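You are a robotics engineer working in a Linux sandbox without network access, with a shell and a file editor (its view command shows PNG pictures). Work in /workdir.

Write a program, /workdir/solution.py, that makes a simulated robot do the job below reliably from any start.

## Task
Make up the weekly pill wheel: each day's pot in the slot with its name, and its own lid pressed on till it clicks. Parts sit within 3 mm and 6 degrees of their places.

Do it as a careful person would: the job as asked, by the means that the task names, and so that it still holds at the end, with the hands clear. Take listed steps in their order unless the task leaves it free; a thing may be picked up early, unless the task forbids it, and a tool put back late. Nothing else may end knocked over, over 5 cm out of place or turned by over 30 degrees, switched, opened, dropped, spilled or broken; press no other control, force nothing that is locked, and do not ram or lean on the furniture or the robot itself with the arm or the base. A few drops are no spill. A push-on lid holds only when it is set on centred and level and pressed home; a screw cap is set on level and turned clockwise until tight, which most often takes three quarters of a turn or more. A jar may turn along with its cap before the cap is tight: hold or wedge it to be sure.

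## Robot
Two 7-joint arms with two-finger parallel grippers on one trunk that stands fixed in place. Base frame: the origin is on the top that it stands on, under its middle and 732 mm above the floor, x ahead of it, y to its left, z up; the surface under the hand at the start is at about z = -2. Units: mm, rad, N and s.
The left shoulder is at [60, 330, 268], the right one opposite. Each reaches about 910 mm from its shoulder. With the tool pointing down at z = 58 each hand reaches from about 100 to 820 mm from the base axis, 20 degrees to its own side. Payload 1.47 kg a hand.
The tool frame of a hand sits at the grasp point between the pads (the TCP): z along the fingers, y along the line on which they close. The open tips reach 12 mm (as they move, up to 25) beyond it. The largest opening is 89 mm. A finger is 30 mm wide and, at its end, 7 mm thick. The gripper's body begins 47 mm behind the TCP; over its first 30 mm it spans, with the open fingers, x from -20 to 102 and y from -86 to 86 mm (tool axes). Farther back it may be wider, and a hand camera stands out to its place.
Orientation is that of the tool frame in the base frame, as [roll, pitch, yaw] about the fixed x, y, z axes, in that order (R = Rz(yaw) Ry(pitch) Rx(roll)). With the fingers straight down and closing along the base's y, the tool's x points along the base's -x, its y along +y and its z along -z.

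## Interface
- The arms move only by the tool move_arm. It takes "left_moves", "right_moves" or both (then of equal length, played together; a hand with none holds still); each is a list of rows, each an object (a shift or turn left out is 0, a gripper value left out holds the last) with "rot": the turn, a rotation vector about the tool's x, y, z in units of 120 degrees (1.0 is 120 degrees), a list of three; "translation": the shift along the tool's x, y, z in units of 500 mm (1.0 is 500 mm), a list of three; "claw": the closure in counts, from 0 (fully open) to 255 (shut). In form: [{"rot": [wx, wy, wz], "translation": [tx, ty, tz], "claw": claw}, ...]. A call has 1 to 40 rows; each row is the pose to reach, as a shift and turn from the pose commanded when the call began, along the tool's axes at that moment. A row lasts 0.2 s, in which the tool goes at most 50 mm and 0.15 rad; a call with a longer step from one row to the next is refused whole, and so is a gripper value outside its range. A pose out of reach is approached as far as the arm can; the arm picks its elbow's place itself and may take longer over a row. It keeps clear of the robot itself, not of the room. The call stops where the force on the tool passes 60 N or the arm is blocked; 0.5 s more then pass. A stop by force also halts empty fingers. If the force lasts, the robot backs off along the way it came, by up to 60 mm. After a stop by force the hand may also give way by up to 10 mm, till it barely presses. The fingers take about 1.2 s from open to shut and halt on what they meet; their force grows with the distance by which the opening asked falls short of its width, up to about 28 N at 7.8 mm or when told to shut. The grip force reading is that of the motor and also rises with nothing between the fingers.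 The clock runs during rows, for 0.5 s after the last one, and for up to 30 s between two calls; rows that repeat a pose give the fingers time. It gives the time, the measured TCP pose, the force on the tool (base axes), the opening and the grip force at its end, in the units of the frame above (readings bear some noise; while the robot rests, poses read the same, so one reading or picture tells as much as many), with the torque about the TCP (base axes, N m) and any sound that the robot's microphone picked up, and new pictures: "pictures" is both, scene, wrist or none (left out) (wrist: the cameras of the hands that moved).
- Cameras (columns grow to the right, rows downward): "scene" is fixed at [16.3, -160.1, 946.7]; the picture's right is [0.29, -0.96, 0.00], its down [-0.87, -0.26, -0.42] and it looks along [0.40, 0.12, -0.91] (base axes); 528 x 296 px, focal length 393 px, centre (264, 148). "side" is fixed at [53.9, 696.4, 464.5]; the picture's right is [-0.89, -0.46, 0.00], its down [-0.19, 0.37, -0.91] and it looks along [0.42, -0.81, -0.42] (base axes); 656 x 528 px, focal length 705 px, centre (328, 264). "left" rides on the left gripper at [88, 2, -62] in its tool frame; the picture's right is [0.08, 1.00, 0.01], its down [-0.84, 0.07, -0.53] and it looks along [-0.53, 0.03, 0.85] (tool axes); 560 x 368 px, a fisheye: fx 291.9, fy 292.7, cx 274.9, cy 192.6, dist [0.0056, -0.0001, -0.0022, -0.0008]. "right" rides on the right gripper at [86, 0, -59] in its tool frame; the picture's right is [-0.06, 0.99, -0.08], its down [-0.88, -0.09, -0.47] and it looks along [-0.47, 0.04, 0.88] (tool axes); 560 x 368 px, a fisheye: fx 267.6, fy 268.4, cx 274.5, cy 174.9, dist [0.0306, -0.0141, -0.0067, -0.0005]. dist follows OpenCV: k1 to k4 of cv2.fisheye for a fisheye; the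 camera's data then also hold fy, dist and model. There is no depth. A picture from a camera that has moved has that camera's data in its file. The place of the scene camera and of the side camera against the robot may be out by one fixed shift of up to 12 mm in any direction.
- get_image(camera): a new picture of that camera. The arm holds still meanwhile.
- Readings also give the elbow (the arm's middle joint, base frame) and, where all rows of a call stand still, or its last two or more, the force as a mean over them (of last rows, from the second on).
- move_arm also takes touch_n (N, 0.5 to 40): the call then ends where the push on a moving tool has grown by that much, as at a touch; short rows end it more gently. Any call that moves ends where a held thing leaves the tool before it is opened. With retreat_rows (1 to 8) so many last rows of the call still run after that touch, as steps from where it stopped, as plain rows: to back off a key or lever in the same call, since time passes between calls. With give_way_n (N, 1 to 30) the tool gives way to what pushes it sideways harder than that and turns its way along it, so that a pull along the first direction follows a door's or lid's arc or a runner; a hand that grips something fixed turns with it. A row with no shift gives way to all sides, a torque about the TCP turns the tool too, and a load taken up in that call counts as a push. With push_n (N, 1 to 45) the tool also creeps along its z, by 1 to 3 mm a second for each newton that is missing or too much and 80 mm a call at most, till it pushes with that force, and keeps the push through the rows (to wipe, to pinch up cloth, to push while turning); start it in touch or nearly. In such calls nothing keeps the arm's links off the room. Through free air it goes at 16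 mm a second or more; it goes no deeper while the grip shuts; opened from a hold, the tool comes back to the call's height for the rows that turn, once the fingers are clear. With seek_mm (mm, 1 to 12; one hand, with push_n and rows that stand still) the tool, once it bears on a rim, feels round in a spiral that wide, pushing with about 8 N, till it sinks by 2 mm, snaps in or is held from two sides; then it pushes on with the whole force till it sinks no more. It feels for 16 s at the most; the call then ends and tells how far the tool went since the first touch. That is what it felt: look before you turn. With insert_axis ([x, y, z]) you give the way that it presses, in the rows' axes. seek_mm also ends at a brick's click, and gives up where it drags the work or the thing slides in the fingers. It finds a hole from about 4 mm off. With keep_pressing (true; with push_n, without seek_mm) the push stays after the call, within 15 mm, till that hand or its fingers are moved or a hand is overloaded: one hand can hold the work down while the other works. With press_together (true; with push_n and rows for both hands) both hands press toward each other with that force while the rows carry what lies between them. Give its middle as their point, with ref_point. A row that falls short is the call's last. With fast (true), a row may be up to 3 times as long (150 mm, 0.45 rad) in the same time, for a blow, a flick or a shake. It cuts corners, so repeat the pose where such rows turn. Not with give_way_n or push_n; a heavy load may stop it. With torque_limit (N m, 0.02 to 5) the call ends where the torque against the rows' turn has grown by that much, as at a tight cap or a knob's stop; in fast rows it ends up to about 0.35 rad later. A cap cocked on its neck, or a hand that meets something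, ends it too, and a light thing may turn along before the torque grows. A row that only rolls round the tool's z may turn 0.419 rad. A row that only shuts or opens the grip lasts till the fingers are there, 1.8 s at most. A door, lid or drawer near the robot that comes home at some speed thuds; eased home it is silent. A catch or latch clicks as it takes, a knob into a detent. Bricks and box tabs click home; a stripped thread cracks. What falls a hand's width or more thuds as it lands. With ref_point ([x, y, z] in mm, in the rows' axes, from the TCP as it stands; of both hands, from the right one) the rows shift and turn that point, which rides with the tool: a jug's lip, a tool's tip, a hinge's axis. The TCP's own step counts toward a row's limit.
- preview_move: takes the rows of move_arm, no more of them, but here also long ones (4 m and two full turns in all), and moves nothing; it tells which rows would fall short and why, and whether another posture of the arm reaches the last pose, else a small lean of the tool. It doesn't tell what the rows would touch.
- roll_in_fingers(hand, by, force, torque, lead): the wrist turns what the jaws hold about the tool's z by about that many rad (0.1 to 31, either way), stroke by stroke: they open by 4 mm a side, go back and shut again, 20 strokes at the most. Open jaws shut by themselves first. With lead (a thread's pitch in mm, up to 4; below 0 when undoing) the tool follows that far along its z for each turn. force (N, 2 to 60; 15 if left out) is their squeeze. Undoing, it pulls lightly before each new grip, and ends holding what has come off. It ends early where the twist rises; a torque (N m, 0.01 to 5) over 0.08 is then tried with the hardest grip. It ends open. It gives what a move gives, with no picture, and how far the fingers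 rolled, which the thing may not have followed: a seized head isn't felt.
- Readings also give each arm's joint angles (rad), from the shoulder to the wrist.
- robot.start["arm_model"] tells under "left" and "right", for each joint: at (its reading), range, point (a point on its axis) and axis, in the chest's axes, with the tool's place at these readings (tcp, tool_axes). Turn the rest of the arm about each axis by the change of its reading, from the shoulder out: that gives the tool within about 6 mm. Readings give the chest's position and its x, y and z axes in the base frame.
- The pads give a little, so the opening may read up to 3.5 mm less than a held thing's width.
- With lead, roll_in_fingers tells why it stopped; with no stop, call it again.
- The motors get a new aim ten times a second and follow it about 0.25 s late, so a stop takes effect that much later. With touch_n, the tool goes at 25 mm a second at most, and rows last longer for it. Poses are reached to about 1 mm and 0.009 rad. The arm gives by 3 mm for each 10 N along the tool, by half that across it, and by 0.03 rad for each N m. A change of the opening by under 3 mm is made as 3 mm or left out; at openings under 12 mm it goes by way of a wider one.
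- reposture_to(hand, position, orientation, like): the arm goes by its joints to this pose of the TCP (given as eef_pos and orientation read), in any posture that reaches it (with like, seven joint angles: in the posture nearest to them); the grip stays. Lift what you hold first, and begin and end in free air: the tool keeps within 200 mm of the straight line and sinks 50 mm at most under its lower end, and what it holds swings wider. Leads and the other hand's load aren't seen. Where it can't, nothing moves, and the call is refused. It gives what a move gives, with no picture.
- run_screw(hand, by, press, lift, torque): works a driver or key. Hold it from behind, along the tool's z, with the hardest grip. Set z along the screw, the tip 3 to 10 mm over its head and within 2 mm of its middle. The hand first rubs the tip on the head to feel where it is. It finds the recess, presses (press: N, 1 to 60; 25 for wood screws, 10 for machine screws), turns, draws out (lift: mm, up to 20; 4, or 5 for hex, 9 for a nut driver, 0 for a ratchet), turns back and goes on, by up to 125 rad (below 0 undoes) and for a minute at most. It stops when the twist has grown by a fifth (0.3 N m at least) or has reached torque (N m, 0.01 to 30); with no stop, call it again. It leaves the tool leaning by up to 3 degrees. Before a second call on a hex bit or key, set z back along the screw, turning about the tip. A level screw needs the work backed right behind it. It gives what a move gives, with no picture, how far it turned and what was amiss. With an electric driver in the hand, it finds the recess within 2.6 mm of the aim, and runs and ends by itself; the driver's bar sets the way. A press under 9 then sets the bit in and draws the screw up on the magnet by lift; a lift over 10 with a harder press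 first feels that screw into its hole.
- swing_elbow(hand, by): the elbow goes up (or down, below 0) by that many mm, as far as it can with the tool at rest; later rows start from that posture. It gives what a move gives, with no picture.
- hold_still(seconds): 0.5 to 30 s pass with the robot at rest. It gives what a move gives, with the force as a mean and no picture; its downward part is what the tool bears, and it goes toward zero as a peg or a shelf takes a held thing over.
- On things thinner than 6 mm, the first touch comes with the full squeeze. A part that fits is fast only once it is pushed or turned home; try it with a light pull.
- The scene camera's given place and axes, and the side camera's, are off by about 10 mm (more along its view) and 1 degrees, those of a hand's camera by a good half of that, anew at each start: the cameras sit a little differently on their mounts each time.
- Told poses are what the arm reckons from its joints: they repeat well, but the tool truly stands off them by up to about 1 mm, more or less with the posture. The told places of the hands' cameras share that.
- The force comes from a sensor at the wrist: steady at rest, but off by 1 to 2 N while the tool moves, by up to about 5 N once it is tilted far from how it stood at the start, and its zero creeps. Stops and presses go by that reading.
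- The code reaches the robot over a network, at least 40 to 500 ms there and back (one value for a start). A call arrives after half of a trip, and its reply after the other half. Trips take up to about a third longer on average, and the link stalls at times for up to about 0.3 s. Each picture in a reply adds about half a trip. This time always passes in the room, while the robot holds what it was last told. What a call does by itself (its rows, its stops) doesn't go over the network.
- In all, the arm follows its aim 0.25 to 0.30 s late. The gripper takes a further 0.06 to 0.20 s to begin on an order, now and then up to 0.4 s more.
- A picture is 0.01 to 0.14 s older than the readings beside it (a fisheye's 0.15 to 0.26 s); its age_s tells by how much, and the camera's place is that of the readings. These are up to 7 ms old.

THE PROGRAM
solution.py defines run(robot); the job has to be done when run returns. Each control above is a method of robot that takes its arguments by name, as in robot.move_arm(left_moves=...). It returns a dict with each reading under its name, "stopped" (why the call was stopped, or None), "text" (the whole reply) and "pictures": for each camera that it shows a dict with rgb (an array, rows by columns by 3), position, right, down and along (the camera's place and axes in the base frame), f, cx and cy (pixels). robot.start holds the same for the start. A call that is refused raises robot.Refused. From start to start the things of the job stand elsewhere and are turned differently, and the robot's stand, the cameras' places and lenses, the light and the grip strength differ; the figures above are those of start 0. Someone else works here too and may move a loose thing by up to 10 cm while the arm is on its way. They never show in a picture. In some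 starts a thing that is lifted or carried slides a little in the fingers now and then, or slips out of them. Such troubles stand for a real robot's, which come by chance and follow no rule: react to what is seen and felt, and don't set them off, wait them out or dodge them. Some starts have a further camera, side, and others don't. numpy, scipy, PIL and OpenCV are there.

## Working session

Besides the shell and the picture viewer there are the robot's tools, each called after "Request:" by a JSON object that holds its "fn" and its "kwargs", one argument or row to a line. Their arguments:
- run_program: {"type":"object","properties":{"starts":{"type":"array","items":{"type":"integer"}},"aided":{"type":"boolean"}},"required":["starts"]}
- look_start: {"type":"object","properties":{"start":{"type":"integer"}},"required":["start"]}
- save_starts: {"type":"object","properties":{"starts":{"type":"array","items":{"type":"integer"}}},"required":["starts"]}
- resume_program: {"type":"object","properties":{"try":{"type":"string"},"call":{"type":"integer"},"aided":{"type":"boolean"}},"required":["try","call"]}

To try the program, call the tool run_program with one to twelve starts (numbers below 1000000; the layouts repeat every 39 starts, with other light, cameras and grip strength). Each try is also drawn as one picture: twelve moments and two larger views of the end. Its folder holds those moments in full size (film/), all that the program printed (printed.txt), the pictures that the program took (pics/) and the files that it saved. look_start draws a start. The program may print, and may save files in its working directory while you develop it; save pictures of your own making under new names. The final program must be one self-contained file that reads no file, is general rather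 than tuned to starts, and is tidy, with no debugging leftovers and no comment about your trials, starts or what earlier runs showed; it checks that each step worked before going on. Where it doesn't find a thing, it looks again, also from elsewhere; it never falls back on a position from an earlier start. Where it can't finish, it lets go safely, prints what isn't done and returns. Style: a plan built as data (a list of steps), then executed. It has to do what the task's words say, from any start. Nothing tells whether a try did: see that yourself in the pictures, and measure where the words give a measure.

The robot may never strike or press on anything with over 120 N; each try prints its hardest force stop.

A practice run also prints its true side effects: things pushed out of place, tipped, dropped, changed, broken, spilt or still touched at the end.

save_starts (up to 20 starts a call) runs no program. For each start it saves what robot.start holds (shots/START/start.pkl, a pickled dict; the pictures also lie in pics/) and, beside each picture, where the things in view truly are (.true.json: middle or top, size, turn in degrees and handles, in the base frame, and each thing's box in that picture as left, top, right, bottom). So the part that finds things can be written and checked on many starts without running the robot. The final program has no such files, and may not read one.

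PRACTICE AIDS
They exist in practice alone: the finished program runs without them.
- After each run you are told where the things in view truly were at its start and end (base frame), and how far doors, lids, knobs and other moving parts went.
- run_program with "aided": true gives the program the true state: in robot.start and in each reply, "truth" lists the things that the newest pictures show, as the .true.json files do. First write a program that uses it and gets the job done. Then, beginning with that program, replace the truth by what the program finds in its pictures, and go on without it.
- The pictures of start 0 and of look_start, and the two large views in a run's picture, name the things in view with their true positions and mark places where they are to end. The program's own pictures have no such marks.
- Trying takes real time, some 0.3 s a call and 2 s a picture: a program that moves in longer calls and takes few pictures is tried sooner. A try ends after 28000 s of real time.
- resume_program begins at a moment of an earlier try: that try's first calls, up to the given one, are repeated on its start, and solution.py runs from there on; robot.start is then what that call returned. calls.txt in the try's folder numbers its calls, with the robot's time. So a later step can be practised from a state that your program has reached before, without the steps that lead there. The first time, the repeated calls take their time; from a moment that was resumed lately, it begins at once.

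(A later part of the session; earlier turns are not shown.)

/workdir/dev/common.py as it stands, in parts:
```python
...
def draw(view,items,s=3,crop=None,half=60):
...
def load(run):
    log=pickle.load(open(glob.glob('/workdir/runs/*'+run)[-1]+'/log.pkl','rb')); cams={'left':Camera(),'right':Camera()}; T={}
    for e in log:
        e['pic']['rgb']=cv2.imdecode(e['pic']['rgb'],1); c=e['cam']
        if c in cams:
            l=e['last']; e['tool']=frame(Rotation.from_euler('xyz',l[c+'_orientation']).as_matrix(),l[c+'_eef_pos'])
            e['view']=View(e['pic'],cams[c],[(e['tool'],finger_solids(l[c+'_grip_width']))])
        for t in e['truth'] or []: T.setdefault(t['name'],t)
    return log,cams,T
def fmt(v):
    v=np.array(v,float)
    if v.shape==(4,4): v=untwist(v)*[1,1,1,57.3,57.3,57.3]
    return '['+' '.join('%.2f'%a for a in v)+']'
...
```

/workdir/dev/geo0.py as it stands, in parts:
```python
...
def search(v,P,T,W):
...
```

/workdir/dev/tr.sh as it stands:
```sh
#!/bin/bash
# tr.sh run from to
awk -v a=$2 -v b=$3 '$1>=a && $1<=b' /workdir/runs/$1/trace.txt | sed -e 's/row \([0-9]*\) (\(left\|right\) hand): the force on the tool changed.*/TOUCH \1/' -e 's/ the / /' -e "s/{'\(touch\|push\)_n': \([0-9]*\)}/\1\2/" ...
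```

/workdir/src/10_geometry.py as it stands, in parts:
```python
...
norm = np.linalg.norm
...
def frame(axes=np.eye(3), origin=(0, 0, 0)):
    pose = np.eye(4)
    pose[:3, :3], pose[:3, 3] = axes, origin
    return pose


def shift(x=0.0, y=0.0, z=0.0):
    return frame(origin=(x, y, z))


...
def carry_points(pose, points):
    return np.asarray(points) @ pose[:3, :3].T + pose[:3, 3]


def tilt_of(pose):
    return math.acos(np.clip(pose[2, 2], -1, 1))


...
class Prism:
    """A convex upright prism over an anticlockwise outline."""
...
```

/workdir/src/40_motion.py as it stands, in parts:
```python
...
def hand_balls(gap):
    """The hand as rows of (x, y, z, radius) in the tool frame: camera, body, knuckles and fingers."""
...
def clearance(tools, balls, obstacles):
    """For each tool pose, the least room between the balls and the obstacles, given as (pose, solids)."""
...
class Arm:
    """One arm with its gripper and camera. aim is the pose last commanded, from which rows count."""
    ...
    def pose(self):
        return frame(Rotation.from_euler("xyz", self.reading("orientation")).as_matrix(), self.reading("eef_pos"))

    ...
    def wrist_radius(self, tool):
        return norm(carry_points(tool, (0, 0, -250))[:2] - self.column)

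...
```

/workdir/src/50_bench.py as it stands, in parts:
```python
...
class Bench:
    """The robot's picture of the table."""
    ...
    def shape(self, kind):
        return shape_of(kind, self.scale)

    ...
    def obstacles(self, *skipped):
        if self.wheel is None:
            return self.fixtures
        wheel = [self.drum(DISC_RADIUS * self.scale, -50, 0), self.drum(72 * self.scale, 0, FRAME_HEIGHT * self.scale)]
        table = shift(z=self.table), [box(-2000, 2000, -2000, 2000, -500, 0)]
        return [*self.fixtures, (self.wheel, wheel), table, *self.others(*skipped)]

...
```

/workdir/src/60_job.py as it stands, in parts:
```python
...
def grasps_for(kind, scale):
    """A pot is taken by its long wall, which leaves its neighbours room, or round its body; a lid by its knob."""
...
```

```bash
cd /workdir && dev/tr.sh 011_start80 228 262 130| grep -v wheel; echo; dev/tr.sh 011_start85 290 326 130| grep -v wheel
```

```text
229 389  fit Monday lid [-0.90 0.39 -0.31 -0.70 0.22 0.16] 0.74 125
231 392  fit Monday lid [0.64 0.71 0.07 -0.09 -0.05 -0.00] 0.70 106
231 392  fit Monday lid [-0.54 -0.39 0.14 -0.69 0.64 0.02] 0.68 230
232 395  move r 8 touch4 [-0.55 0.19 -0.34] F [0.00 0.00 -0.10] gap 22.0   
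233 396  move r 1  [-0.57 0.09 -0.44] F [0.10 0.10 0.20] gap 16.0   
237 402  fit Monday lid [0.25 0.28 0.02 0.02 -0.01 -0.02] 0.52 59
237 402  fit Monday lid [-0.24 4.20 3.52 -3.49 0.03 -0.32] 0.43 65
237 402  fit Monday pot [0.17 0.09 0.00 -0.00 0.00 0.33] 0.52 87
238 404  move r 6 touch6 [0.11 -0.27 0.28] F [-0.10 -0.40 -0.10] gap 16.0   
239 404  fit Monday lid [-0.39 0.17 -0.06 -0.00 0.02 0.03] 0.36 70
239 404  fit Monday lid [-0.42 14.05 3.21 1.33 0.11 0.03] 0.46 88
239 404  fit Monday pot [-0.00 0.00 0.00 0.00 0.00 0.00] 0.00 0
240 408  move r 14 touch4 [0.21 -0.76 -10.70] F [-0.30 -0.20 1.00] gap 16.0  TOUCH 11
241 410  move r 6 touch7 [0.38 -0.62 -10.70] F [-0.20 0.00 0.40] gap 16.0  TOUCH 5
241 410  left 9.2
241 410 PRINT click Monday lid on: the Monday lid did not go into the pot's mouth
242 412  set aside
243 412  fit Monday lid [-0.84 -0.19 -0.04 -0.02 0.05 0.10] 0.35 90
243 412  fit Monday lid [-0.55 -11.97 -1.67 2.54 -0.04 0.46] 0.67 70
246 420  move r 20 touch3 [-0.50 -0.62 -6.71] F [-0.10 -0.30 0.40] gap 16.0  TOUCH 19
247 422  move r 1  [-0.17 -0.48 -0.69] F [-0.30 -0.20 -0.20] gap 22.0   
249 425  grasp right ('ends', 1, 0, 0) True [239.08 19.14 6.07] tilt 0
251 431  fit Monday lid [0.65 -3.47 -1.58 -0.05 0.29 -1.59] 0.75 126
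253 434  fit Monday lid [0.00 -0.39 -0.03 0.06 -0.09 0.31] 0.79 106
253 434  fit Monday lid [0.01 0.24 -0.18 0.25 -0.18 -0.02] 0.75 232
254 437  move r 9 touch4 [0.05 0.29 -0.08] F [0.10 -0.10 -0.10] gap 22.0   
255 438  move r 1  [-0.05 0.33 -0.28] F [0.10 -0.10 0.00] gap 16.0   
259 443  fit Monday lid [-0.57 -0.58 -0.40 0.11 0.06 -0.07] 0.66 58
259 443  fit Monday lid [-0.41 0.17 -0.67 2.38 0.21 0.00] 0.66 58
259 443  fit Monday pot [0.27 0.31 0.05 0.00 0.00 -0.14] 0.65 93
260 446  move r 6 touch6 [-0.22 -0.07 0.21] F [-0.10 0.00 -0.20] gap 16.0   
261 446  fit Monday lid [-0.01 0.49 0.19 -0.01 -0.01 0.03] 0.52 63
261 446  fit Monday lid [-0.18 1.55 -0.57 0.97 0.25 0.06] 0.55 69
261 446  fit Monday pot [0.29 0.19 0.02 -0.00 0.00 0.03] 0.54 51
262 450  move r 9 touch4 [-0.09 0.60 -3.57] F [-0.20 -0.30 0.60] gap 16.0  TOUCH 10
262 450  left 2.1

290 423  move r 9  [-0.60 1.00 1.85] F [-0.90 0.50 0.00] gap 22.8   
291 423  fit Friday lid [-0.18 -1.33 -0.57 -1.06 -0.67 -1.30] 0.66 126
293 425  fit Friday lid [-0.22 0.01 0.06 -0.01 -0.24 -1.41] 0.64 106
293 425  fit Friday lid [0.12 0.43 0.58 0.12 -0.67 0.72] 0.65 231
294 428  move r 8 touch4 [0.14 1.66 -2.33] F [-1.00 0.30 1.50] gap 22.8  TOUCH 9
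295 429  move r 1  [-0.19 1.02 -1.07] F [-0.40 0.50 1.00] gap 16.0   
299 434  fit Friday lid [-0.03 -0.01 0.00 -0.03 -0.00 -0.00] 0.27 68
299 434  fit Friday lid [1.43 4.15 2.98 7.68 -0.90 -0.57] 0.58 61
299 434  fit Friday pot [0.29 0.36 0.02 -0.01 0.00 -0.06] 0.68 92
300 436  move r 8 touch6 [-0.86 0.25 -0.81] F [-1.00 0.50 0.00] gap 16.0   
301 436  fit Friday lid [0.17 0.12 0.02 -0.13 0.01 0.05] 0.66 69
301 436  fit Friday lid [0.52 -1.24 -0.40 -3.31 -0.38 0.04] 0.72 62
301 436  fit Friday pot [0.23 0.43 -0.03 -0.00 0.00 -0.03] 0.63 49
302 438  move r 9 touch4 [-1.33 -0.19 -9.06] F [-0.90 0.60 0.80] gap 16.0  TOUCH 7
303 440  move r 6 touch7 [-1.79 0.10 -9.10] F [-1.00 0.00 1.20] gap 16.0  TOUCH 5
303 440  left 7.8
303 440 PRINT click Friday lid on: the Friday lid did not go into the pot's mouth
304 442  set aside
305 442  fit Friday lid [-0.37 -0.48 0.10 0.00 0.01 0.03] 0.64 71
305 442  fit Friday lid [0.10 -1.97 -0.68 -2.04 -0.11 0.09] 0.65 64
308 449  move r 19 touch3 [-2.20 0.66 -13.39] F [-1.50 0.40 0.90] gap 16.0  TOUCH 14
309 450  move r 1  [-0.51 0.89 -0.65] F [-0.80 0.30 0.10] gap 22.0   
311 452  grasp right ('ends', 0, 0, 0) True [320.50 -130.22 9.69] tilt 0
312 454  move r 1  [-0.19 0.40 -0.58] F [-0.90 0.90 -0.20] gap 22.0   
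313 454  fit Friday lid [0.87 -2.11 -1.40 -0.18 0.00 -2.46] 0.64 121
315 455  fit Friday lid [-0.27 -0.31 -0.08 0.00 -0.02 0.03] 0.72 108
315 455  fit Friday lid [0.12 -0.13 -0.33 0.04 -0.10 0.13] 0.67 229
316 458  move r 9 touch4 [-0.25 0.47 -0.40] F [-1.00 0.70 -0.20] gap 22.0   
317 459  move r 1  [-0.25 0.47 -0.50] F [-0.80 0.80 0.10] gap 15.6   
321 464  fit Friday lid [-0.05 0.19 -0.32 0.07 0.00 -0.03] 0.66 64
321 464  fit Friday lid [-0.02 0.00 -0.74 0.99 0.13 -0.05] 0.67 59
321 464  fit Friday pot [0.30 0.84 -0.03 -0.01 0.00 0.07] 0.61 87
322 466  move r 6 touch6 [-0.20 0.50 0.07] F [-0.70 0.70 0.00] gap 15.6   
323 466  fit Friday lid [-0.16 0.10 -0.18 -0.01 0.04 0.02] 0.52 70
323 466  fit Friday lid [0.59 10.37 -1.04 0.45 -0.17 0.17] 0.65 83
323 466  fit Friday pot [0.00 0.00 0.00 0.00 0.00 -0.00] 0.00 0
324 468  move r 11 touch4 [-0.11 0.59 -7.22] F [-1.10 0.60 0.30] gap 15.6  TOUCH 9
325 470  move r 5 touch7 [0.13 0.74 -7.22] F [-0.70 0.40 0.70] gap 15.6  TOUCH 5
325 470  left 5.7
325 470 PRINT click Friday lid on: the Friday lid did not go into the pot's mouth
326 472  set aside
```

```bash
cd /workdir && dev/tr.sh 011_start82 205 222 130| grep -v wheel; echo; dev/tr.sh 011_start82 305 314 130| grep -v wheel; echo; dev/tr.sh 011_start81 133 146 130| grep -v wheel; dev/tr.sh 011_start84 183 224 130| grep -v "wheel\|noreach";
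```

```text
205 350  move l 1  [0.28 -0.23 -0.10] F [0.20 -0.60 0.40] gap 16.8   
209 358  fit Monday lid [-0.12 0.06 0.07 0.05 0.03 -0.04] 0.36 69
209 358  fit Monday lid [0.09 5.53 -0.25 4.29 -0.04 -0.10] 0.41 58
209 358  fit Monday pot [0.44 -0.41 -0.03 0.00 0.00 -0.23] 0.64 87
210 361  move l 6 touch6 [0.06 0.16 0.75] F [-0.10 -0.70 0.20] gap 16.8   
211 361  fit Monday lid [0.09 0.03 0.11 -0.00 0.00 -0.01] 0.35 69
211 361  fit Monday lid [-0.18 -9.44 -1.38 0.46 -0.07 0.21] 0.44 83
211 361  fit Monday pot [0.00 0.00 0.00 0.00 0.00 0.00] 0.00 0
212 364  move l 11 touch4 [-0.79 0.24 -5.77] F [-0.30 -0.50 0.90] gap 16.8  TOUCH 10
213 366  move l 4 touch7 [-1.23 0.49 -5.57] F [-0.10 -0.80 1.30] gap 16.4  TOUCH 5
213 366  left 4.1
214 368  move l 5 push12 [-1.08 1.17 -0.31] F [-0.70 1.60 11.00] gap 16.4   
215 370  move l 5 push24 [-0.83 1.64 -2.11] F [-1.40 5.80 23.50] gap 16.8   
216 372  move l 5 push36 [-0.67 1.14 -6.05] F [-3.80 9.70 35.10] gap 16.8   
217 374  move l 5 push45 [-0.50 1.31 -9.62] F [-5.50 12.80 43.60] gap 16.4   
218 376  move l 5 push45 [-0.92 1.13 -12.25] F [-5.20 11.40 45.00] gap 16.4   
219 378 PRINT click Monday lid on: the Monday lid did not click
220 380  move l 5  [1.61 -2.29 1.02] F [0.20 -0.60 0.30] gap 16.4   
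221 381  move l 1  [0.50 -0.23 1.23] F [-0.10 -0.50 0.40] gap 16.4   
221 381  set aside
222 381  fit Monday lid [0.73 0.38 0.37 -0.08 -0.05 0.05] 0.25 70
222 381  fit Monday lid [0.03 8.15 2.98 -3.00 -0.03 -0.26] 0.63 68

305 515  fit Wednesday lid [-0.44 -0.06 0.00 0.03 0.03 -0.05] 0.36 68
305 515  fit Wednesday lid [-0.37 0.07 0.39 4.40 0.06 0.01] 0.32 71
305 515  fit Wednesday pot [0.51 -0.08 0.01 0.00 -0.00 0.05] 0.58 84
306 518  move l 6 touch6 [-0.41 -0.60 0.13] F [0.20 -0.30 0.00] gap 16.8   
307 518  fit Wednesday lid [-0.26 -0.83 -0.29 0.08 0.04 -0.06] 0.21 69
307 518  fit Wednesday lid [-0.56 -8.57 -6.42 -1.04 0.29 -0.11] 0.47 86
307 518  fit Wednesday pot [0.39 -0.12 -0.01 0.00 0.00 0.03] 0.33 88
308 520  move l 7 touch4 [0.29 -0.11 -0.90] F [0.70 -1.40 2.50] gap 16.8   
308 520  left -0.6
309 522  move l 5 push12 [1.07 0.01 -0.72] F [-0.80 0.70 11.40] gap 16.8   
310 524  move l 5 push24 [2.11 -0.03 -1.95] F [-4.60 3.60 24.60] gap 16.8   
311 526  move l 5 push36 [1.49 0.26 -6.37] F [-7.30 7.50 35.90] gap 16.8   
312 528  move l 5 push45 [1.44 -0.07 -9.74] F [-10.00 8.50 44.30] gap 16.8   
313 530  move l 5 push45 [1.35 0.11 -12.43] F [-10.80 8.90 46.60] gap 16.8   
314 532 PRINT click Wednesday lid on: the Wednesday lid did not click

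133 199  fit Wednesday pot [0.42 -0.98 -0.14 0.69 -1.64 -0.60] 0.71 178
133 199 ===== seat Thursday pot real 459
134 199  grasp left ('wall', 1, 0, 0) True [311.33 324.24 32.90] tilt 0
136 203  fit Thursday pot [0.32 -0.19 -0.04 -0.15 0.10 0.10] 0.70 178
138 205  fit Thursday pot [-0.03 -0.07 0.07 0.07 -0.21 -0.02] 0.73 157
138 205  fit Thursday pot [0.00 -0.04 0.08 -0.05 -0.11 -0.06] 0.72 335
139 207  move l 9 touch4 [0.66 1.75 -13.22] F [0.10 0.20 0.30] gap 5.7  TOUCH 8
139 207 PRINT seat Thursday pot: the fingers did not get down round the Thursday pot
141 209  grasp left ('wall', 1, 0, 0) True [311.07 324.58 33.01] tilt 0
142 211  move l 1  [0.08 -0.30 -0.22] F [0.30 0.30 -0.20] gap 5.7   
143 211  fit Thursday pot [-0.47 0.17 0.07 -0.17 0.05 -0.42] 0.73 178
145 212  fit Thursday pot [0.51 -0.25 -0.02 0.18 -0.07 0.06] 0.71 150
145 212  fit Thursday pot [-0.41 0.43 -0.41 -0.18 -0.39 0.03] 0.68 323
146 215  move l 10 touch4 [0.05 -0.08 -0.67] F [0.00 0.10 -0.40] gap 5.7   
183 383  move l 1  [-0.51 -0.36 -0.30] F [-0.40 0.00 -0.30] gap 6.0   
185 385  fit Thursday pot [0.48 0.33 -0.68 0.81 1.88 0.27] 0.68 178
185 385 ===== seat Friday pot real 784
186 385  grasp left ('body', 0, 0, 0.6) False [178.23 335.23 39.57] tilt 0
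188 390  fit Friday pot [0.13 0.02 1.07 0.65 -0.27 0.21] 0.83 130
190 393  fit Friday pot [-0.02 0.03 -0.09 -0.52 -0.17 -0.09] 0.83 160
190 393  fit Friday pot [0.00 0.01 -0.03 -0.19 -0.02 0.01] 0.83 290
191 396  move l 12 touch4 [0.67 -0.38 -13.72] F [-0.70 -0.40 0.00] gap 50.1   
191 396 PRINT seat Friday pot: the fingers did not get down round the Friday pot
202 408  grasp left ('body', 1, 0.3, -0.15) False [178.11 335.19 40.52] tilt 1
204 412  fit Friday pot [-0.09 -0.04 -0.69 0.91 0.50 0.24] 0.81 178
206 414  fit Friday pot [0.18 -0.03 -0.16 -0.08 -0.05 0.02] 0.79 178
206 414  fit Friday pot [-0.00 0.19 -0.13 0.06 0.01 0.06] 0.80 356
207 418  move l 12 touch4 [0.10 0.49 -8.52] F [-0.30 -0.40 -0.40] gap 56.0   
207 418 PRINT seat Friday pot: the fingers did not get down round the Friday pot
217 427  grasp left ('body', 1, 0, -0.45) False [177.99 335.10 39.54] tilt 1
219 431  fit Friday pot [0.04 -0.35 -0.16 -0.33 0.11 -0.20] 0.85 178
221 433  fit Friday pot [-0.08 0.67 0.25 0.05 0.01 -0.00] 0.86 178
221 433  fit Friday pot [0.04 -0.81 0.13 -0.32 -0.03 -0.12] 0.82 356
222 437  move l 11 touch4 [0.44 0.32 -19.40] F [-0.30 -0.40 -0.10] gap 50.1   
222 437 PRINT seat Friday pot: the fingers did not get down round the Friday pot
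```

```bash
cd /workdir && cat mont.py; cat >> dev/common.py <<'E'

def state(run,n):
    S=pickle.load(open(glob.glob('/workdir/runs/*'+run)[-1]+'/states.pkl','rb'))
    k=max(k for k in S if k<=n); s=pickle.loads(S[k])
    b=Bench([np.array([60,-330.]),np.array([60,330.])]); b.wheel,b.scale=s['wheel'],s['scale']
    b.fixtures=[(p,[Prism(*x) for x in S]) for p,S in s['fix']]
    for k,v in s['parts'].items(): vars(b.parts[k]).update(v)
    return b,s
def loadrun(run):
    log,cams,T=load(run); b,s=state(run,10**6)
    for c in cams: cams[c].mount,cams[c].gains=s['arms'][c][:2]
    return {e['n']:e for e in log}
E
cat > dev/t11.py <<'E'
from common import *
ims=[]
for run,ns,day,name in (('011_start82',(209,211),0,None),('011_start82',(305,307),2,None),('011_start85',(299,301),4,None),('011_start80',(237,239),0,None)):
    L=loadrun(run); b,s=state(run,ns[0])
    g=[l for l in open('/workdir/runs/%s/trace.txt'%run) if ' grasp ' in l and int(l.split()[0])<ns[0]][-1]
    name=eval(g[g.index('('):g.index(')')+1]); G=[x for x in grasps_for('lid',b.scale) if x.name==name][0]; print(run,name,b.scale)
    for n in ns:
        e=L[n]; P=e['tool']@G.hold
        ims.append(draw(e['view'],[(b.shape('lid'),P)],s=2,crop=P[:3,3],half=90))
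cv2.imwrite('/workdir/v/a.png',np.vstack([np.hstack(ims[:4]),np.hstack(ims[4:])]))
E
cd dev && python3 t11.py
```

```text
import cv2,sys,numpy as np
def mont(ims,cols,out,s=1):
    ims=[cv2.imread(i) if isinstance(i,str) else i for i in ims]
    ims=[cv2.resize(i,None,fx=s,fy=s,interpolation=cv2.INTER_CUBIC if s>=1 else cv2.INTER_AREA) for i in ims]
    H=max(i.shape[0] for i in ims); W=max(i.shape[1] for i in ims)
    rows=(len(ims)+cols-1)//cols; M=np.zeros((rows*H,cols*W,3),np.uint8)
    for k,i in enumerate(ims): M[k//cols*H:k//cols*H+i.shape[0],k%cols*W:k%cols*W+i.shape[1]]=i
    cv2.imwrite(out,M)
if __name__=='__main__': mont(sys.argv[4:],int(sys.argv[2]),sys.argv[1],float(sys.argv[3]))
011_start82 ('ends', 1, 0, 0) 0.9776767478008399
011_start82 ('ends', 1, 0, 0) 0.9776767478008399
011_start85 ('ends', 0, 0, 0) 0.928554039368731
011_start80 ('ends', 0, 0, 0) 0.9356508800252279
```

View /workdir/v/a.png

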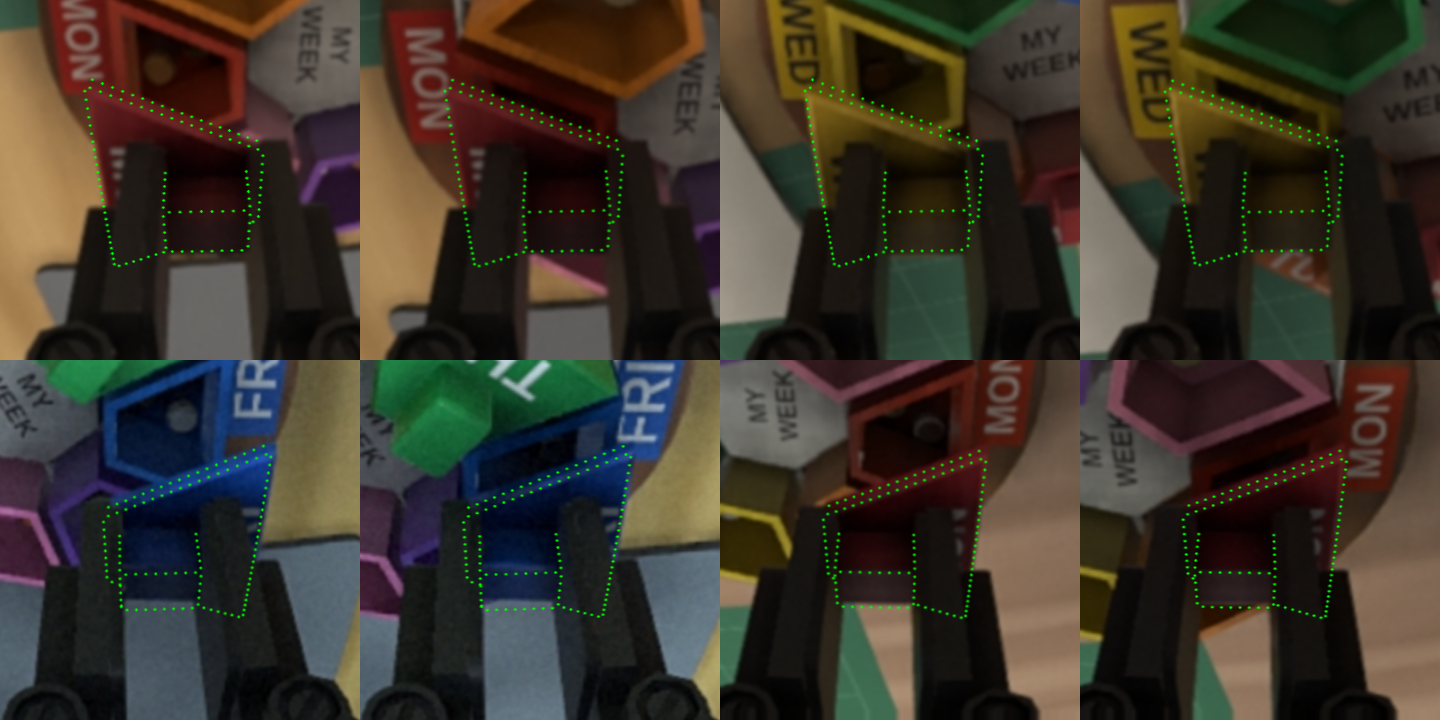

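```bash
cd /workdir && cat > dev/slides.py <<'E'
import sys,glob,re
for d in sorted(glob.glob('/workdir/runs/'+sys.argv[1]+'*')):
    L=open(d+'/trace.txt').read().splitlines(); g=''
    for i,(a,b) in enumerate(zip(L,L[1:])):
        if ' grasp ' in a: g=a[a.index('('):a.index(')')+1]; held=False
        if re.search(r'move . 1  ',a) and g: held=True
        if 'left the tool' in a: print(d[-7:],a.split()[0],g,'DROP',L[i-1].split()[0],L[i-1].split()[2:5])
        if ' fit ' in a and ' fit ' in b and a.split()[0]==b.split()[0] and a.split()[4:6]==b.split()[4:6] and 'touch_n\': 4' not in L[i+2] or (' fit ' in a and ' fit ' in b and 'wheel' in L[i+2]):
            if float(b.split()[-2])>float(a.split()[-2])+0.08: print(d[-7:],a.split()[0],g,a.split()[4][:3],a.split()[-2],b[b.index('['):])
E
python3 dev/slides.py 011
```

```text
start78 237 ('body', 0, 0.15, 0.3) Fri 0.21 [-1.01 -0.69 -1.12 -1.29 -0.85 -2.76] 0.39 171
start78 239 ('body', 0, 0.15, 0.3) DROP 237 ['fit', 'the', 'Friday']
start78 264 ('wall', 0, 0, 0) DROP 263 ['move', 'r', '1']
start80 126 ('wall', 0, 0, 0) Tue 0.58 [0.90 0.93 -2.98 0.21 -1.27 0.05] 0.70 121
start80 239 ('ends', 0, 0, 0) Mon 0.36 [-0.42 14.05 3.21 1.33 0.11 0.03] 0.46 88
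start80 243 ('ends', 0, 0, 0) Mon 0.35 [-0.55 -11.97 -1.67 2.54 -0.04 0.46] 0.67 70
start80 296 ('ends', 1, 0, 0) DROP 295 ['move', 'r', '1']
start80 377 ('ends', 0, 0, 0) Fri 0.50 [-0.11 9.74 0.02 0.31 0.09 0.34] 0.64 80
start80 381 ('ends', 0, 0, 0) Fri 0.31 [-0.45 -7.41 1.00 3.56 0.08 0.56] 0.67 58
start82 211 ('ends', 1, 0, 0) Mon 0.35 [-0.18 -9.44 -1.38 0.46 -0.07 0.21] 0.44 83
start82 222 ('ends', 1, 0, 0) Mon 0.25 [0.03 8.15 2.98 -3.00 -0.03 -0.26] 0.63 68
start82 238 ('ends', 1, 0, 0) Mon 0.35 [-0.16 4.56 0.50 3.71 -0.15 0.34] 0.44 57
start82 240 ('ends', 1, 0, 0) Mon 0.34 [0.49 -8.72 -4.67 -2.35 -0.07 -0.06] 0.43 71
start82 250 ('ends', 1, 0, 0) Mon 0.13 [-0.28 4.36 6.28 -2.35 -0.08 0.05] 0.60 57
start82 266 ('sides', 1, 0, 0) Mon 0.64 [-1.18 0.01 0.28 0.09 3.42 -0.07] 0.75 20
start82 307 ('ends', 1, 0, 0) Wed 0.21 [-0.56 -8.57 -6.42 -1.04 0.29 -0.11] 0.47 86
start83 358 ('ends', 0, 0, 0) Thu 0.35 [-0.73 -3.39 -1.27 -4.07 0.13 0.12] 0.54 58
start84 122 ('wall', 1, 0, 0) Tue 0.51 [0.83 0.77 -3.82 -0.48 -0.20 -0.07] 0.77 111
start84 138 ('wall', 1, 0, 0) DROP 137 ['move', 'l', '1']
start84 320 ('ends', 1, 0, 0) Mon 0.34 [0.07 -1.60 -3.64 -1.96 0.22 -0.43] 0.73 65
start85 299 ('ends', 0, 0, 0) Fri 0.27 [1.43 4.15 2.98 7.68 -0.90 -0.57] 0.58 61
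start85 323 ('ends', 0, 0, 0) Fri 0.52 [0.59 10.37 -1.04 0.45 -0.17 0.17] 0.65 83
start85 327 ('ends', 0, 0, 0) Fri 0.29 [-0.50 -9.33 1.28 2.62 0.47 0.28] 0.71 59
start85 345 ('ends', 0, 0, 0) Fri 0.46 [0.56 8.88 -1.33 -2.70 -0.24 -0.13] 0.71 83
start85 349 ('ends', 0, 0, 0) Fri 0.30 [-0.37 -8.77 0.94 2.81 0.27 0.17] 0.68 69
start86 125 ('body', 1, 0.15, 0) Tue 0.25 [1.17 -0.29 0.34 -1.53 3.27 -2.93] 0.43 156
start86 281 ('sides', 1, 0, 0) Mon 0.56 [-0.84 0.01 0.54 -0.07 3.30 0.05] 0.68 24
start87 282 ('ends', 0, 0, 0) Thu 0.34 [0.37 3.32 4.21 2.50 -0.06 -0.28] 0.70 58
start87 375 ('ends', 0, 0, 0) Sun 0.37 [-0.13 1.97 2.47 0.50 0.14 0.04] 0.46 58
start88 304 ('sides', 0, 0, 0) Fri 0.45 [0.12 -0.36 0.54 -0.00 0.57 0.15] 0.54 78
start88 306 ('sides', 0, 0, 0) Fri 0.46 [1.57 -0.91 1.40 0.35 -1.80 -0.06] 0.56 92
start90 272 ('ends', 1, 0, 0) Thu 0.46 [-0.09 -1.94 1.56 -2.02 0.09 -0.20] 0.55 69
start90 312 ('ends', 0, 0, 0) Sat 0.43 [0.78 1.59 1.82 1.90 0.20 -0.19] 0.58 71
start94 308 ('sides', 1, 0, 0) Thu 0.34 [-1.22 -0.06 1.32 -0.03 -0.97 -0.03] 0.47 26
start94 368 ('sides', 1, 0, 0) Sat 0.47 [-1.06 0.16 0.57 0.11 0.82 -0.02] 0.55 35
```

```bash
cd /workdir && cat > dev/t12.py <<'E'
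from common import *
class FA:
    def __init__(s,y): s.column=np.array([60.,y])
    bearing=Arm.bearing; roll_for=Arm.roll_for; wrist_radius=Arm.wrist_radius
for run,n,day in (('011_start78',383,3),('011_start80',407,5),('011_start83',391,5),('011_start83',391,6)):
    b,s=state(run,n); p=b.parts['lid',day]; print(run,p,fmt(p.pose[:3,3]),'tilt %.0f'%(57.3*tilt_of(p.pose)),p.plainness,'table %.1f'%b.table)
    g=grasps_for('lid',b.scale)[0]; t=p.pose@g.local; balls=hand_balls(g.gap)
    print('  ',[ (i,round(clearance([t],balls[balls[:,3]==0],[o])[0]),round(clearance([t],balls[balls[:,3]>0],[o])[0])) for i,o in enumerate(b.obstacles(p)) if clearance([t],balls,[o])[0]<10],FA(-330).wrist_radius(t))
E
cd dev; python3 t12.py; grep found ../runs/011_start83/trace.txt | sed 's/  */ /g'; grep found ../runs/011_start80/trace.txt | sed 's/  */ /g'
```

```text
011_start78 the Thursday lid [485.34 -139.78 16.37] tilt 176 0.5732244490089385 table -0.7
   [(5, -29, -287)] 466.75596017779
011_start80 the Saturday lid [154.15 -249.89 19.30] tilt 171 0.5697813616622038 table -1.8
   [(5, -24, -280)] 136.42812199590782
011_start83 the Saturday lid [215.95 -307.06 8.43] tilt 179 0.5587476640659825 table -1.0
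   [(5, -35, -295)] 151.73070525010905
011_start83 the Sunday lid [391.15 -303.95 12.91] tilt 157 0.384911742674734 table -1.0
   [(5, -31, -269)] 378.4620605555779
94 140 found Mopot [470 161 37 0] 0.68 | Tupot [385 340 38 0] 0.69 | Wepot [521 371 31 0] 0.58 | Thpot [ 331 -108 39 1] 0.68 | Frpot [155 270 32 1] 0.71 | Sapot [396 207 36 1] 0.51 | Supot [326 199 37 2] 0.51 | Molid [247 173 12 1] 0.78 | Tulid [ 212 -230 8 18] 0.57 | Welid [ 215 -137 9 14] 0.66 | Thlid [ 444 -100 12 2] 0.56 | Frlid [ 482 -258 12 1] 0.63 | Salid [ 215 -307 7 1] 0.59 | Sulid None 0.60
146 218 found Mopot [470 161 37 0] 0.62 | Tupot [386 340 37 1] 0.68 | Wepot [521 371 30 1] 0.59 | Thpot [ 331 -108 39 1] 0.68 | Frpot [155 270 32 1] 0.70 | Sapot [397 207 39 0] 0.57 | Supot [326 199 37 0] 0.55 | Molid [247 173 13 1] 0.74 | Tulid [ 212 -229 9 17] 0.60 | Welid [ 216 -136 10 15] 0.65 | Thlid [ 444 -100 13 1] 0.50 | Frlid [ 481 -258 13 0] 0.63 | Salid [ 216 -307 8 179] 0.56 | Sulid [ 391 -304 13 157] 0.38
95 143 found Mopot [529 240 29 1] 0.59 | Tupot [279 93 34 0] 0.75 | Wepot [485 180 31 0] 0.62 | Thpot [ 252 -330 34 0] 0.70 | Frpot [249 203 34 13] 0.65 | Sapot [354 87 34 0] 0.51 | Supot [358 203 34 1] 0.53 | Molid [ 313 -359 10 2] 0.65 | Tulid [ 205 -393 4 0] 0.59 | Welid [ 259 -226 10 1] 0.69 | Thlid [ 365 -421 3 1] 0.63 | Frlid [453 45 10 1] 0.56 | Salid [ 156 -256 8 23] 0.60 | Sulid [ 343 -248 10 0] 0.61
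307 532 found Tulid [210 -91 4 0] 0.57 | Welid [ 259 -226 11 1] 0.74 | Thlid [ 365 -421 3 1] 0.63 | Frlid [453 45 10 1] 0.56 | Salid [ 154 -250 19 171] 0.57 | Sulid [ 343 -248 11 1] 0.61
```

```bash
cd /workdir && dev/tr.sh 011_start84 191 235 230| grep "noreach\|grasp\|touch4" | sed 's/ hand would fall short: row [0-9, ]*//' | cut -c1-150 | awk 'NR%2==1 || /grasp|touch/'; sed -n '191,193p;207p' runs/011_start84/calls.txt | cut -c1-300; cat runs/011_*/trace.txt | grep noreach | sed 's/.*(row [0-9]*: //; s/;.*//' | sort | uniq -c
```

```text
191 396  move l 12 touch4 [0.67 -0.38 -13.72] F [-0.70 -0.40 0.00] gap 50.1   
194 399  noreach l left(row 2: arm would meet the robot's body; short by 14.0 mm and 0.0 rad; another posture of the arm reaches the last pose)
196 399  noreach l left(row 26: arm would meet the robot's body; short by 12.0 mm and 0.0 rad; another posture of the arm reaches the last pose)
198 399  noreach l left(row 25: arm would meet the robot's body; short by 22.0 mm and 0.0 rad; another posture of the arm reaches the last pose)
202 408  grasp left ('body', 1, 0.3, -0.15) False [178.11 335.19 40.52] tilt 1
207 418  move l 12 touch4 [0.10 0.49 -8.52] F [-0.30 -0.40 -0.40] gap 56.0   
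209 421  noreach l left(row 25: arm would meet the robot's body; short by 32.0 mm and 0.0 rad; another posture of the arm reaches the last pose)
211 421  noreach l left(row 24: arm would meet the robot's body; short by 19.0 mm and 0.0 rad; another posture of the arm reaches the last pose)
213 421  noreach l left(row 25: arm would meet the robot's body; short by 21.0 mm and 0.0 rad; another posture of the arm reaches the last pose)
217 427  grasp left ('body', 1, 0, -0.45) False [177.99 335.10 39.54] tilt 1
222 437  move l 11 touch4 [0.44 0.32 -19.40] F [-0.30 -0.40 -0.10] gap 50.1   
224 439  noreach l left(row 25: arm would meet the robot's body; short by 21.0 mm and 0.0 rad; another posture of the arm reaches the last pose)
226 439  noreach l left(row 25: arm would meet the robot's body; short by 13.0 mm and 0.0 rad; another posture of the arm reaches the last pose)
230 444  noreach r right(row 24: arm would meet the robot's body; short by 8.0 mm and 0.0 rad; another posture of the arm reaches the last pose)
231 444  grasp left ('body', 0, -0.3, 0.15) False [178.12 335.57 39.75] tilt 0
191 396.4 s move_arm
192 399.1 s move_arm
193 399.7 s preview_move
207 418.5 s move_arm
      1 joint 1 at its end (1 is at the sho
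     12 joint 1 at its end (1 is at the shoulder)
      7 joint 6, 7 at its end (1 is at the shoulder)
     16 the arm would meet the other arm
     49 the arm would meet the robot's body
```

```bash
cd /workdir && python3 - <<'E'
import pickle,numpy as np
np.set_printoptions(precision=2,suppress=True,linewidth=150)
s=pickle.load(open('shots/0/start.pkl','rb'))
m=s['arm_model']['left']
for k,v in m.items(): print(k,np.array(v).tolist() if k!='x' else '')
L=pickle.load(open('runs/011_start84/log.pkl','rb'))
for e in L:
    if e['n'] in (188,190,204,206,219,221,227,229,231): print(e['n'],e['last']['left_eef_pos'],e['last']['left_joint angles'],e['last']['left_elbow'])
E
```

```text
at [0.81751, -0.15586, -0.31067, 2.01987, -0.048, 1.27112, -2.61625]
range [[-3.05433, 3.05433], [-2.02458, 2.05949], [-3.05433, 3.05433], [-0.05236, 3.15905], [-3.05433, 3.05433], [-1.65806, 3.10669], [-3.05433, 3.05433]]
point [[60.0, 330.0, 0.0], [60.0, 330.0, 0.0], [28.9, 363.2, 289.5], [74.4, 338.1, 297.2], [379.2, 166.0, 269.9], [379.2, 166.0, 269.9], [444.9, 127.8, 172.9]]
axis [[0.0, 0.0, -1.0], [0.7294, 0.6841, 0.0], [0.1062, -0.1133, -0.9879], [0.4879, 0.8716, -0.0475], [-0.8266, 0.4788, 0.2957], [0.5008, 0.8656, -0.0017], [0.0013, 0.0012, 1.0]]
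slides [False, False, False, False, False, False, False]
tcp [444.7, 127.7, 23.1]
tool_axes [[-1.0, -0.0009, 0.0013], [-0.0009, 1.0, -0.0012], [-0.0013, -0.0012, -1.0]]
188 [193.5, 385.5, 109.6] [0.424, -1.6, -1.354, 2.826, -0.778, 1.752, -1.662] [-186.0, 497.0, 270.0]
190 [187.1, 362.7, 74.8] [0.37, -1.599, -1.503, 2.915, -0.909, 1.7, -1.663] [-193.8, 485.0, 263.0]
204 [210.7, 339.6, 125.9] [-0.007, -0.754, -0.084, 2.936, -0.035, 1.302, 1.218] [-101.9, 333.0, 517.0]
206 [196.9, 338.6, 85.7] [-0.021, -0.73, -0.101, 3.053, -0.04, 1.154, 1.194] [-96.0, 332.0, 521.0]
219 [189.8, 374.5, 115.3] [-0.23, -0.894, -0.579, 3.007, -0.136, 1.304, 0.81] [-141.7, 312.0, 485.9]
221 [184.6, 357.4, 77.2] [-0.241, -0.855, -0.59, 3.121, -0.161, 1.154, 0.801] [-134.1, 312.1, 493.2]
```

```bash
cd /workdir && cat > dev/t13.py <<'E'
from common import *
R=[]
for d in sorted(glob.glob('/workdir/runs/'+sys.argv[1]+'*')):
    log={e['n']:e for e in pickle.load(open(d+'/log.pkl','rb'))}; L=open(d+'/trace.txt').read().splitlines(); g=None
    for l in L:
        if ' grasp ' in l: g=l
        if g and "touch_n': 4" in l:
            n=int(l.split()[0]); e=log[max(k for k in log if k<n)]; c=e['cam']; la=e['last']
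            t=frame(Rotation.from_euler('xyz',la[c+'_orientation']).as_matrix(),la[c+'_eef_pos'])@shift(z=27)
            w=carry_points(t,(0,0,-250)); r=norm(w[:2]-(60,330 if c=='left' else -330))
            if r<225: R.append((round(r),round(w[2]),d[-2:],c,g[g.index('('):g.index(')')+1],l[l.index('['):l.index(']')].split()[-1],la[c+'_joint angles'][3]))
            g=None
for r in sorted(R): print(*r)
E
cd dev; python3 t13.py 011
```

```text
180 282 87 right ('sides', 1, 0, 0) -0.02 3.161
185 299 84 left ('body', 0, 0, 0) 0.09 3.089
186 281 80 right ('sides', 0, 0, 0.15) -0.76 3.161
191 282 78 right ('sides', 1, 0, 0) 0.31 3.105
192 283 94 left ('sides', 1, 0, 0.3) 0.49 3.121
194 278 84 left ('body', 1, 0, -0.45) -19.40 3.121
195 292 85 right ('wall', 0, 0, 0) 0.55 3.152
196 279 80 right ('ends', 0, 0, -0.15) -12.98 3.161
202 282 87 right ('ends', 1, 0, 0) 0.53 3.161
204 289 84 right ('sides', 0, 0, -0.15) 0.03 3.014
204 302 94 left ('wall', 1, 0, 0) 0.03 3.128
206 296 80 right ('wall', 1, 0, 0) -0.26 3.112
207 251 87 right ('ends', 1, 0, -0.3) 0.29 3.009
207 286 81 right ('sides', 1, 0, 0) 0.29 3.138
208 271 83 left ('body', 1, 0, 0.45) 0.58 3.081
208 274 86 left ('body', 0, 0, -0.3) 0.76 3.077
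210 297 84 left ('body', 0, -0.3, 0.15) -6.92 2.983
211 296 84 left ('body', 1, 0.3, -0.15) -8.52 3.053
217 282 88 right ('ends', 1, 0, 0) -0.10 3.063
218 291 94 right ('ends', 1, 0, 0) 0.30 3.04
219 291 94 right ('sides', 1, 0, 0) 0.01 3.042
222 283 81 left ('body', 0, 0, -0.45) 0.11 2.971
```

```bash
cd /workdir && sed -i "s/            if r<225: R.append((round(r),/            B=hand_balls(la[c+'_grip_width']); P=carry_points(t,B[:,:3]); D=np.minimum(norm(P[:,:2]-(60,330),axis=1),norm(P[:,:2]-(60,-330),axis=1))-B[:,3]; i=D.argmin()\n            if D.min()<95: R.append((round(D.min()),B[i].round().tolist(),round(P[i,2]),round(r),/" dev/t13.py; cd dev; python3 t13.py 011
```

```text
68 [95.0, 0.0, -76.0, 28.0] 156 208 271 83 left ('body', 1, 0, 0.45) 0.58 3.081
72 [0.0, -48.0, -39.0, 20.0] 88 194 278 84 left ('body', 1, 0, -0.45) -19.40 3.121
73 [0.0, 0.0, -215.0, 60.0] 240 559 273 83 left ('ends', 0, 0, 0) 1.08 1.815
73 [95.0, 0.0, -76.0, 28.0] 145 435 286 78 right ('body', 0, 0.15, 0.3) -0.20 2.339
76 [0.0, 0.0, -215.0, 60.0] 261 542 295 94 right ('wall', 1, 0, 0) 0.38 1.936
78 [0.0, 51.0, -40.0, 20.0] 113 210 297 84 left ('body', 0, -0.3, 0.15) -6.92 2.983
79 [0.0, -51.0, -40.0, 20.0] 113 211 296 84 left ('body', 1, 0.3, -0.15) -8.52 3.053
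79 [0.0, 48.0, -39.0, 20.0] 85 226 258 84 left ('body', 0, 0, 0.6) -13.72 2.915
80 [0.0, 0.0, -215.0, 60.0] 237 608 271 86 left ('ends', 0, 0, 0) 0.33 1.562
81 [95.0, 0.0, -76.0, 28.0] 112 512 281 81 right ('wall', 1, 0, 0) -0.02 2.07
81 [95.0, 0.0, -76.0, 28.0] 145 192 283 94 left ('sides', 1, 0, 0.3) 0.49 3.121
85 [-15.0, 18.0, 25.0, 0.0] 13 207 251 87 right ('ends', 1, 0, -0.3) 0.29 3.009
85 [0.0, 0.0, -215.0, 60.0] 267 621 302 84 right ('wall', 1, 0, 0) -0.91 1.508
86 [-15.0, 16.0, 25.0, 0.0] 18 644 277 94 left ('sides', 1, 0, -0.3) 0.42 1.388
88 [0.0, 0.0, -215.0, 60.0] 246 576 281 81 left ('sides', 0, 0, 0) -0.37 1.742
```

```bash
cd /workdir && ls runs/011_start84 runs/011_start84/film; python3 -c "
import cv2; print(cv2.imread('runs/011_start84/film.png').shape)"
```

```text
runs/011_start84:
calls.txt
film
film.png
log.pkl
pics
printed.txt
solution.py
states.pkl
trace.txt

runs/011_start84/film:
00_0s.png
01_40s.png
02_70s.png
03_116s.png
04_182s.png
05_228s.png
06_317s.png
07_393s.png
08_541s.png
09_745s.png
10_829s.png
11_960s.png
(1000, 1280, 3)
```

```bash
cd /workdir && grep -c "joint 1 at" runs/011_*/trace.txt | grep -v ':0'; python3 - <<'E'
import pickle,numpy as np,glob
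for d in sorted(glob.glob('runs/011_*')):
    L=pickle.load(open(d+'/log.pkl','rb')); out=[]
    for c in ('left','right'):
        J=np.array([e['last'][c+'_joint angles'] for e in L if e['cam']==c]); E=np.array([e['last'][c+'_elbow'] for e in L if e['cam']==c])
        out.append('%s j1 %.1f..%.1f j3 %.1f..%.1f j5 %.1f..%.1f elb %d first %s'%(c[0],J[:,0].min(),J[:,0].max(),J[:,2].min(),J[:,2].max(),J[:,4].min(),J[:,4].max(),E[:,2].min(),J[0,[0,2]].round(1)))
    print(d[-2:],' | '.join(out))
E
grep "joint 1 at" runs/011_start94/trace.txt | head -3 | cut -c1-200
```

```text
runs/011_start80/trace.txt:5
runs/011_start81/trace.txt:1
runs/011_start85/trace.txt:1
runs/011_start86/trace.txt:2
runs/011_start94/trace.txt:4
78 l j1 -0.4..2.9 j3 -2.2..0.7 j5 -2.2..0.7 elb 361 first [ 0.8 -0.3] | r j1 -0.6..2.4 j3 -1.6..0.9 j5 -1.3..0.8 elb 325 first [ 1.1 -0.6]
80 l j1 -0.5..2.8 j3 -2.3..0.7 j5 -0.5..1.0 elb 388 first [ 0.7 -0.1] | r j1 -0.8..2.9 j3 -1.8..0.7 j5 -1.3..0.8 elb 297 first [ 1.1 -0.6]
81 l j1 -0.3..2.7 j3 -1.8..0.7 j5 -1.2..0.6 elb 347 first [ 1.  -0.4] | r j1 -0.5..2.3 j3 -1.6..0.8 j5 -0.6..0.7 elb 402 first [ 0.8 -0.2]
82 l j1 0.0..3.0 j3 -1.8..0.1 j5 -1.5..0.8 elb 249 first [ 1.6 -1. ] | r j1 -0.7..3.1 j3 -2.0..1.1 j5 -1.3..0.6 elb 288 first [0.5 0.1]
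83 l j1 -2.7..3.0 j3 -1.7..2.6 j5 -1.8..0.5 elb 249 first [-1.3  1.8] | r j1 -2.9..0.3 j3 1.3..2.7 j5 -1.9..-0.5 elb 166 first [-1.2  1.9]
84 l j1 -0.2..2.6 j3 -1.5..0.7 j5 -1.4..0.6 elb 263 first [ 1.6 -1.2] | r j1 -0.6..3.1 j3 -2.5..0.9 j5 -0.6..1.2 elb 187 first [0.7 0.1]
85 l j1 -0.4..3.0 j3 -2.1..0.7 j5 -1.6..0.6 elb 242 first [ 0.8 -0.4] | r j1 -0.6..1.7 j3 -1.1..1.1 j5 -0.6..0.5 elb 445 first [0.5 0.1]
86 l j1 -0.4..2.4 j3 -1.7..0.7 j5 -1.2..0.7 elb 359 first [ 0.9 -0.3] | r j1 -0.2..3.1 j3 -2.2..0.6 j5 -1.5..0.9 elb 298 first [ 1.2 -0.7]
87 l j1 -0.4..2.2 j3 -1.4..0.8 j5 -0.3..0.9 elb 404 first [0.8 0. ] | r j1 -1.0..2.2 j3 -1.4..1.4 j5 -1.3..0.5 elb 324 first [-1.   0.5]
88 l j1 -0.2..2.5 j3 -1.7..0.4 j5 -1.6..0.7 elb 242 first [ 1.2 -0.7] | r j1 -0.4..2.1 j3 -1.3..0.7 j5 -0.9..0.7 elb 420 first [ 1.  -0.3]
90 l j1 -1.0..2.9 j3 -2.3..0.8 j5 -0.6..1.2 elb 366 first [-1.   0.6] | r j1 -0.5..2.0 j3 -1.0..0.9 j5 -0.1..1.1 elb 396 first [0.7 0.1]
94 l j1 -0.5..2.8 j3 -1.8..0.9 j5 -1.4..0.9 elb 319 first [0.6 0.1] | r j1 -0.1..3.0 j3 -2.4..0.5 j5 -1.1..1.1 elb 389 first [ 1.3 -0.8]
51 78  noreach r right hand would fall short: row 5 (row 5: joint 1 at its end (1 is at the shoulder); short by 7.0 mm and 0.087 rad; another posture of the arm reaches the last pose)
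52 78  noreach r right hand would fall short: row 5 (row 5: joint 1 at its end (1 is at the shoulder); short by 21.0 mm and 0.07 rad; another posture of the arm reaches the last pose)
53 78  noreach r right hand would fall short: row 5 (row 5: joint 1 at its end (1 is at the shoulder); short by 21.0 mm and 0.07 rad; another posture of the arm reaches the last pose)
```

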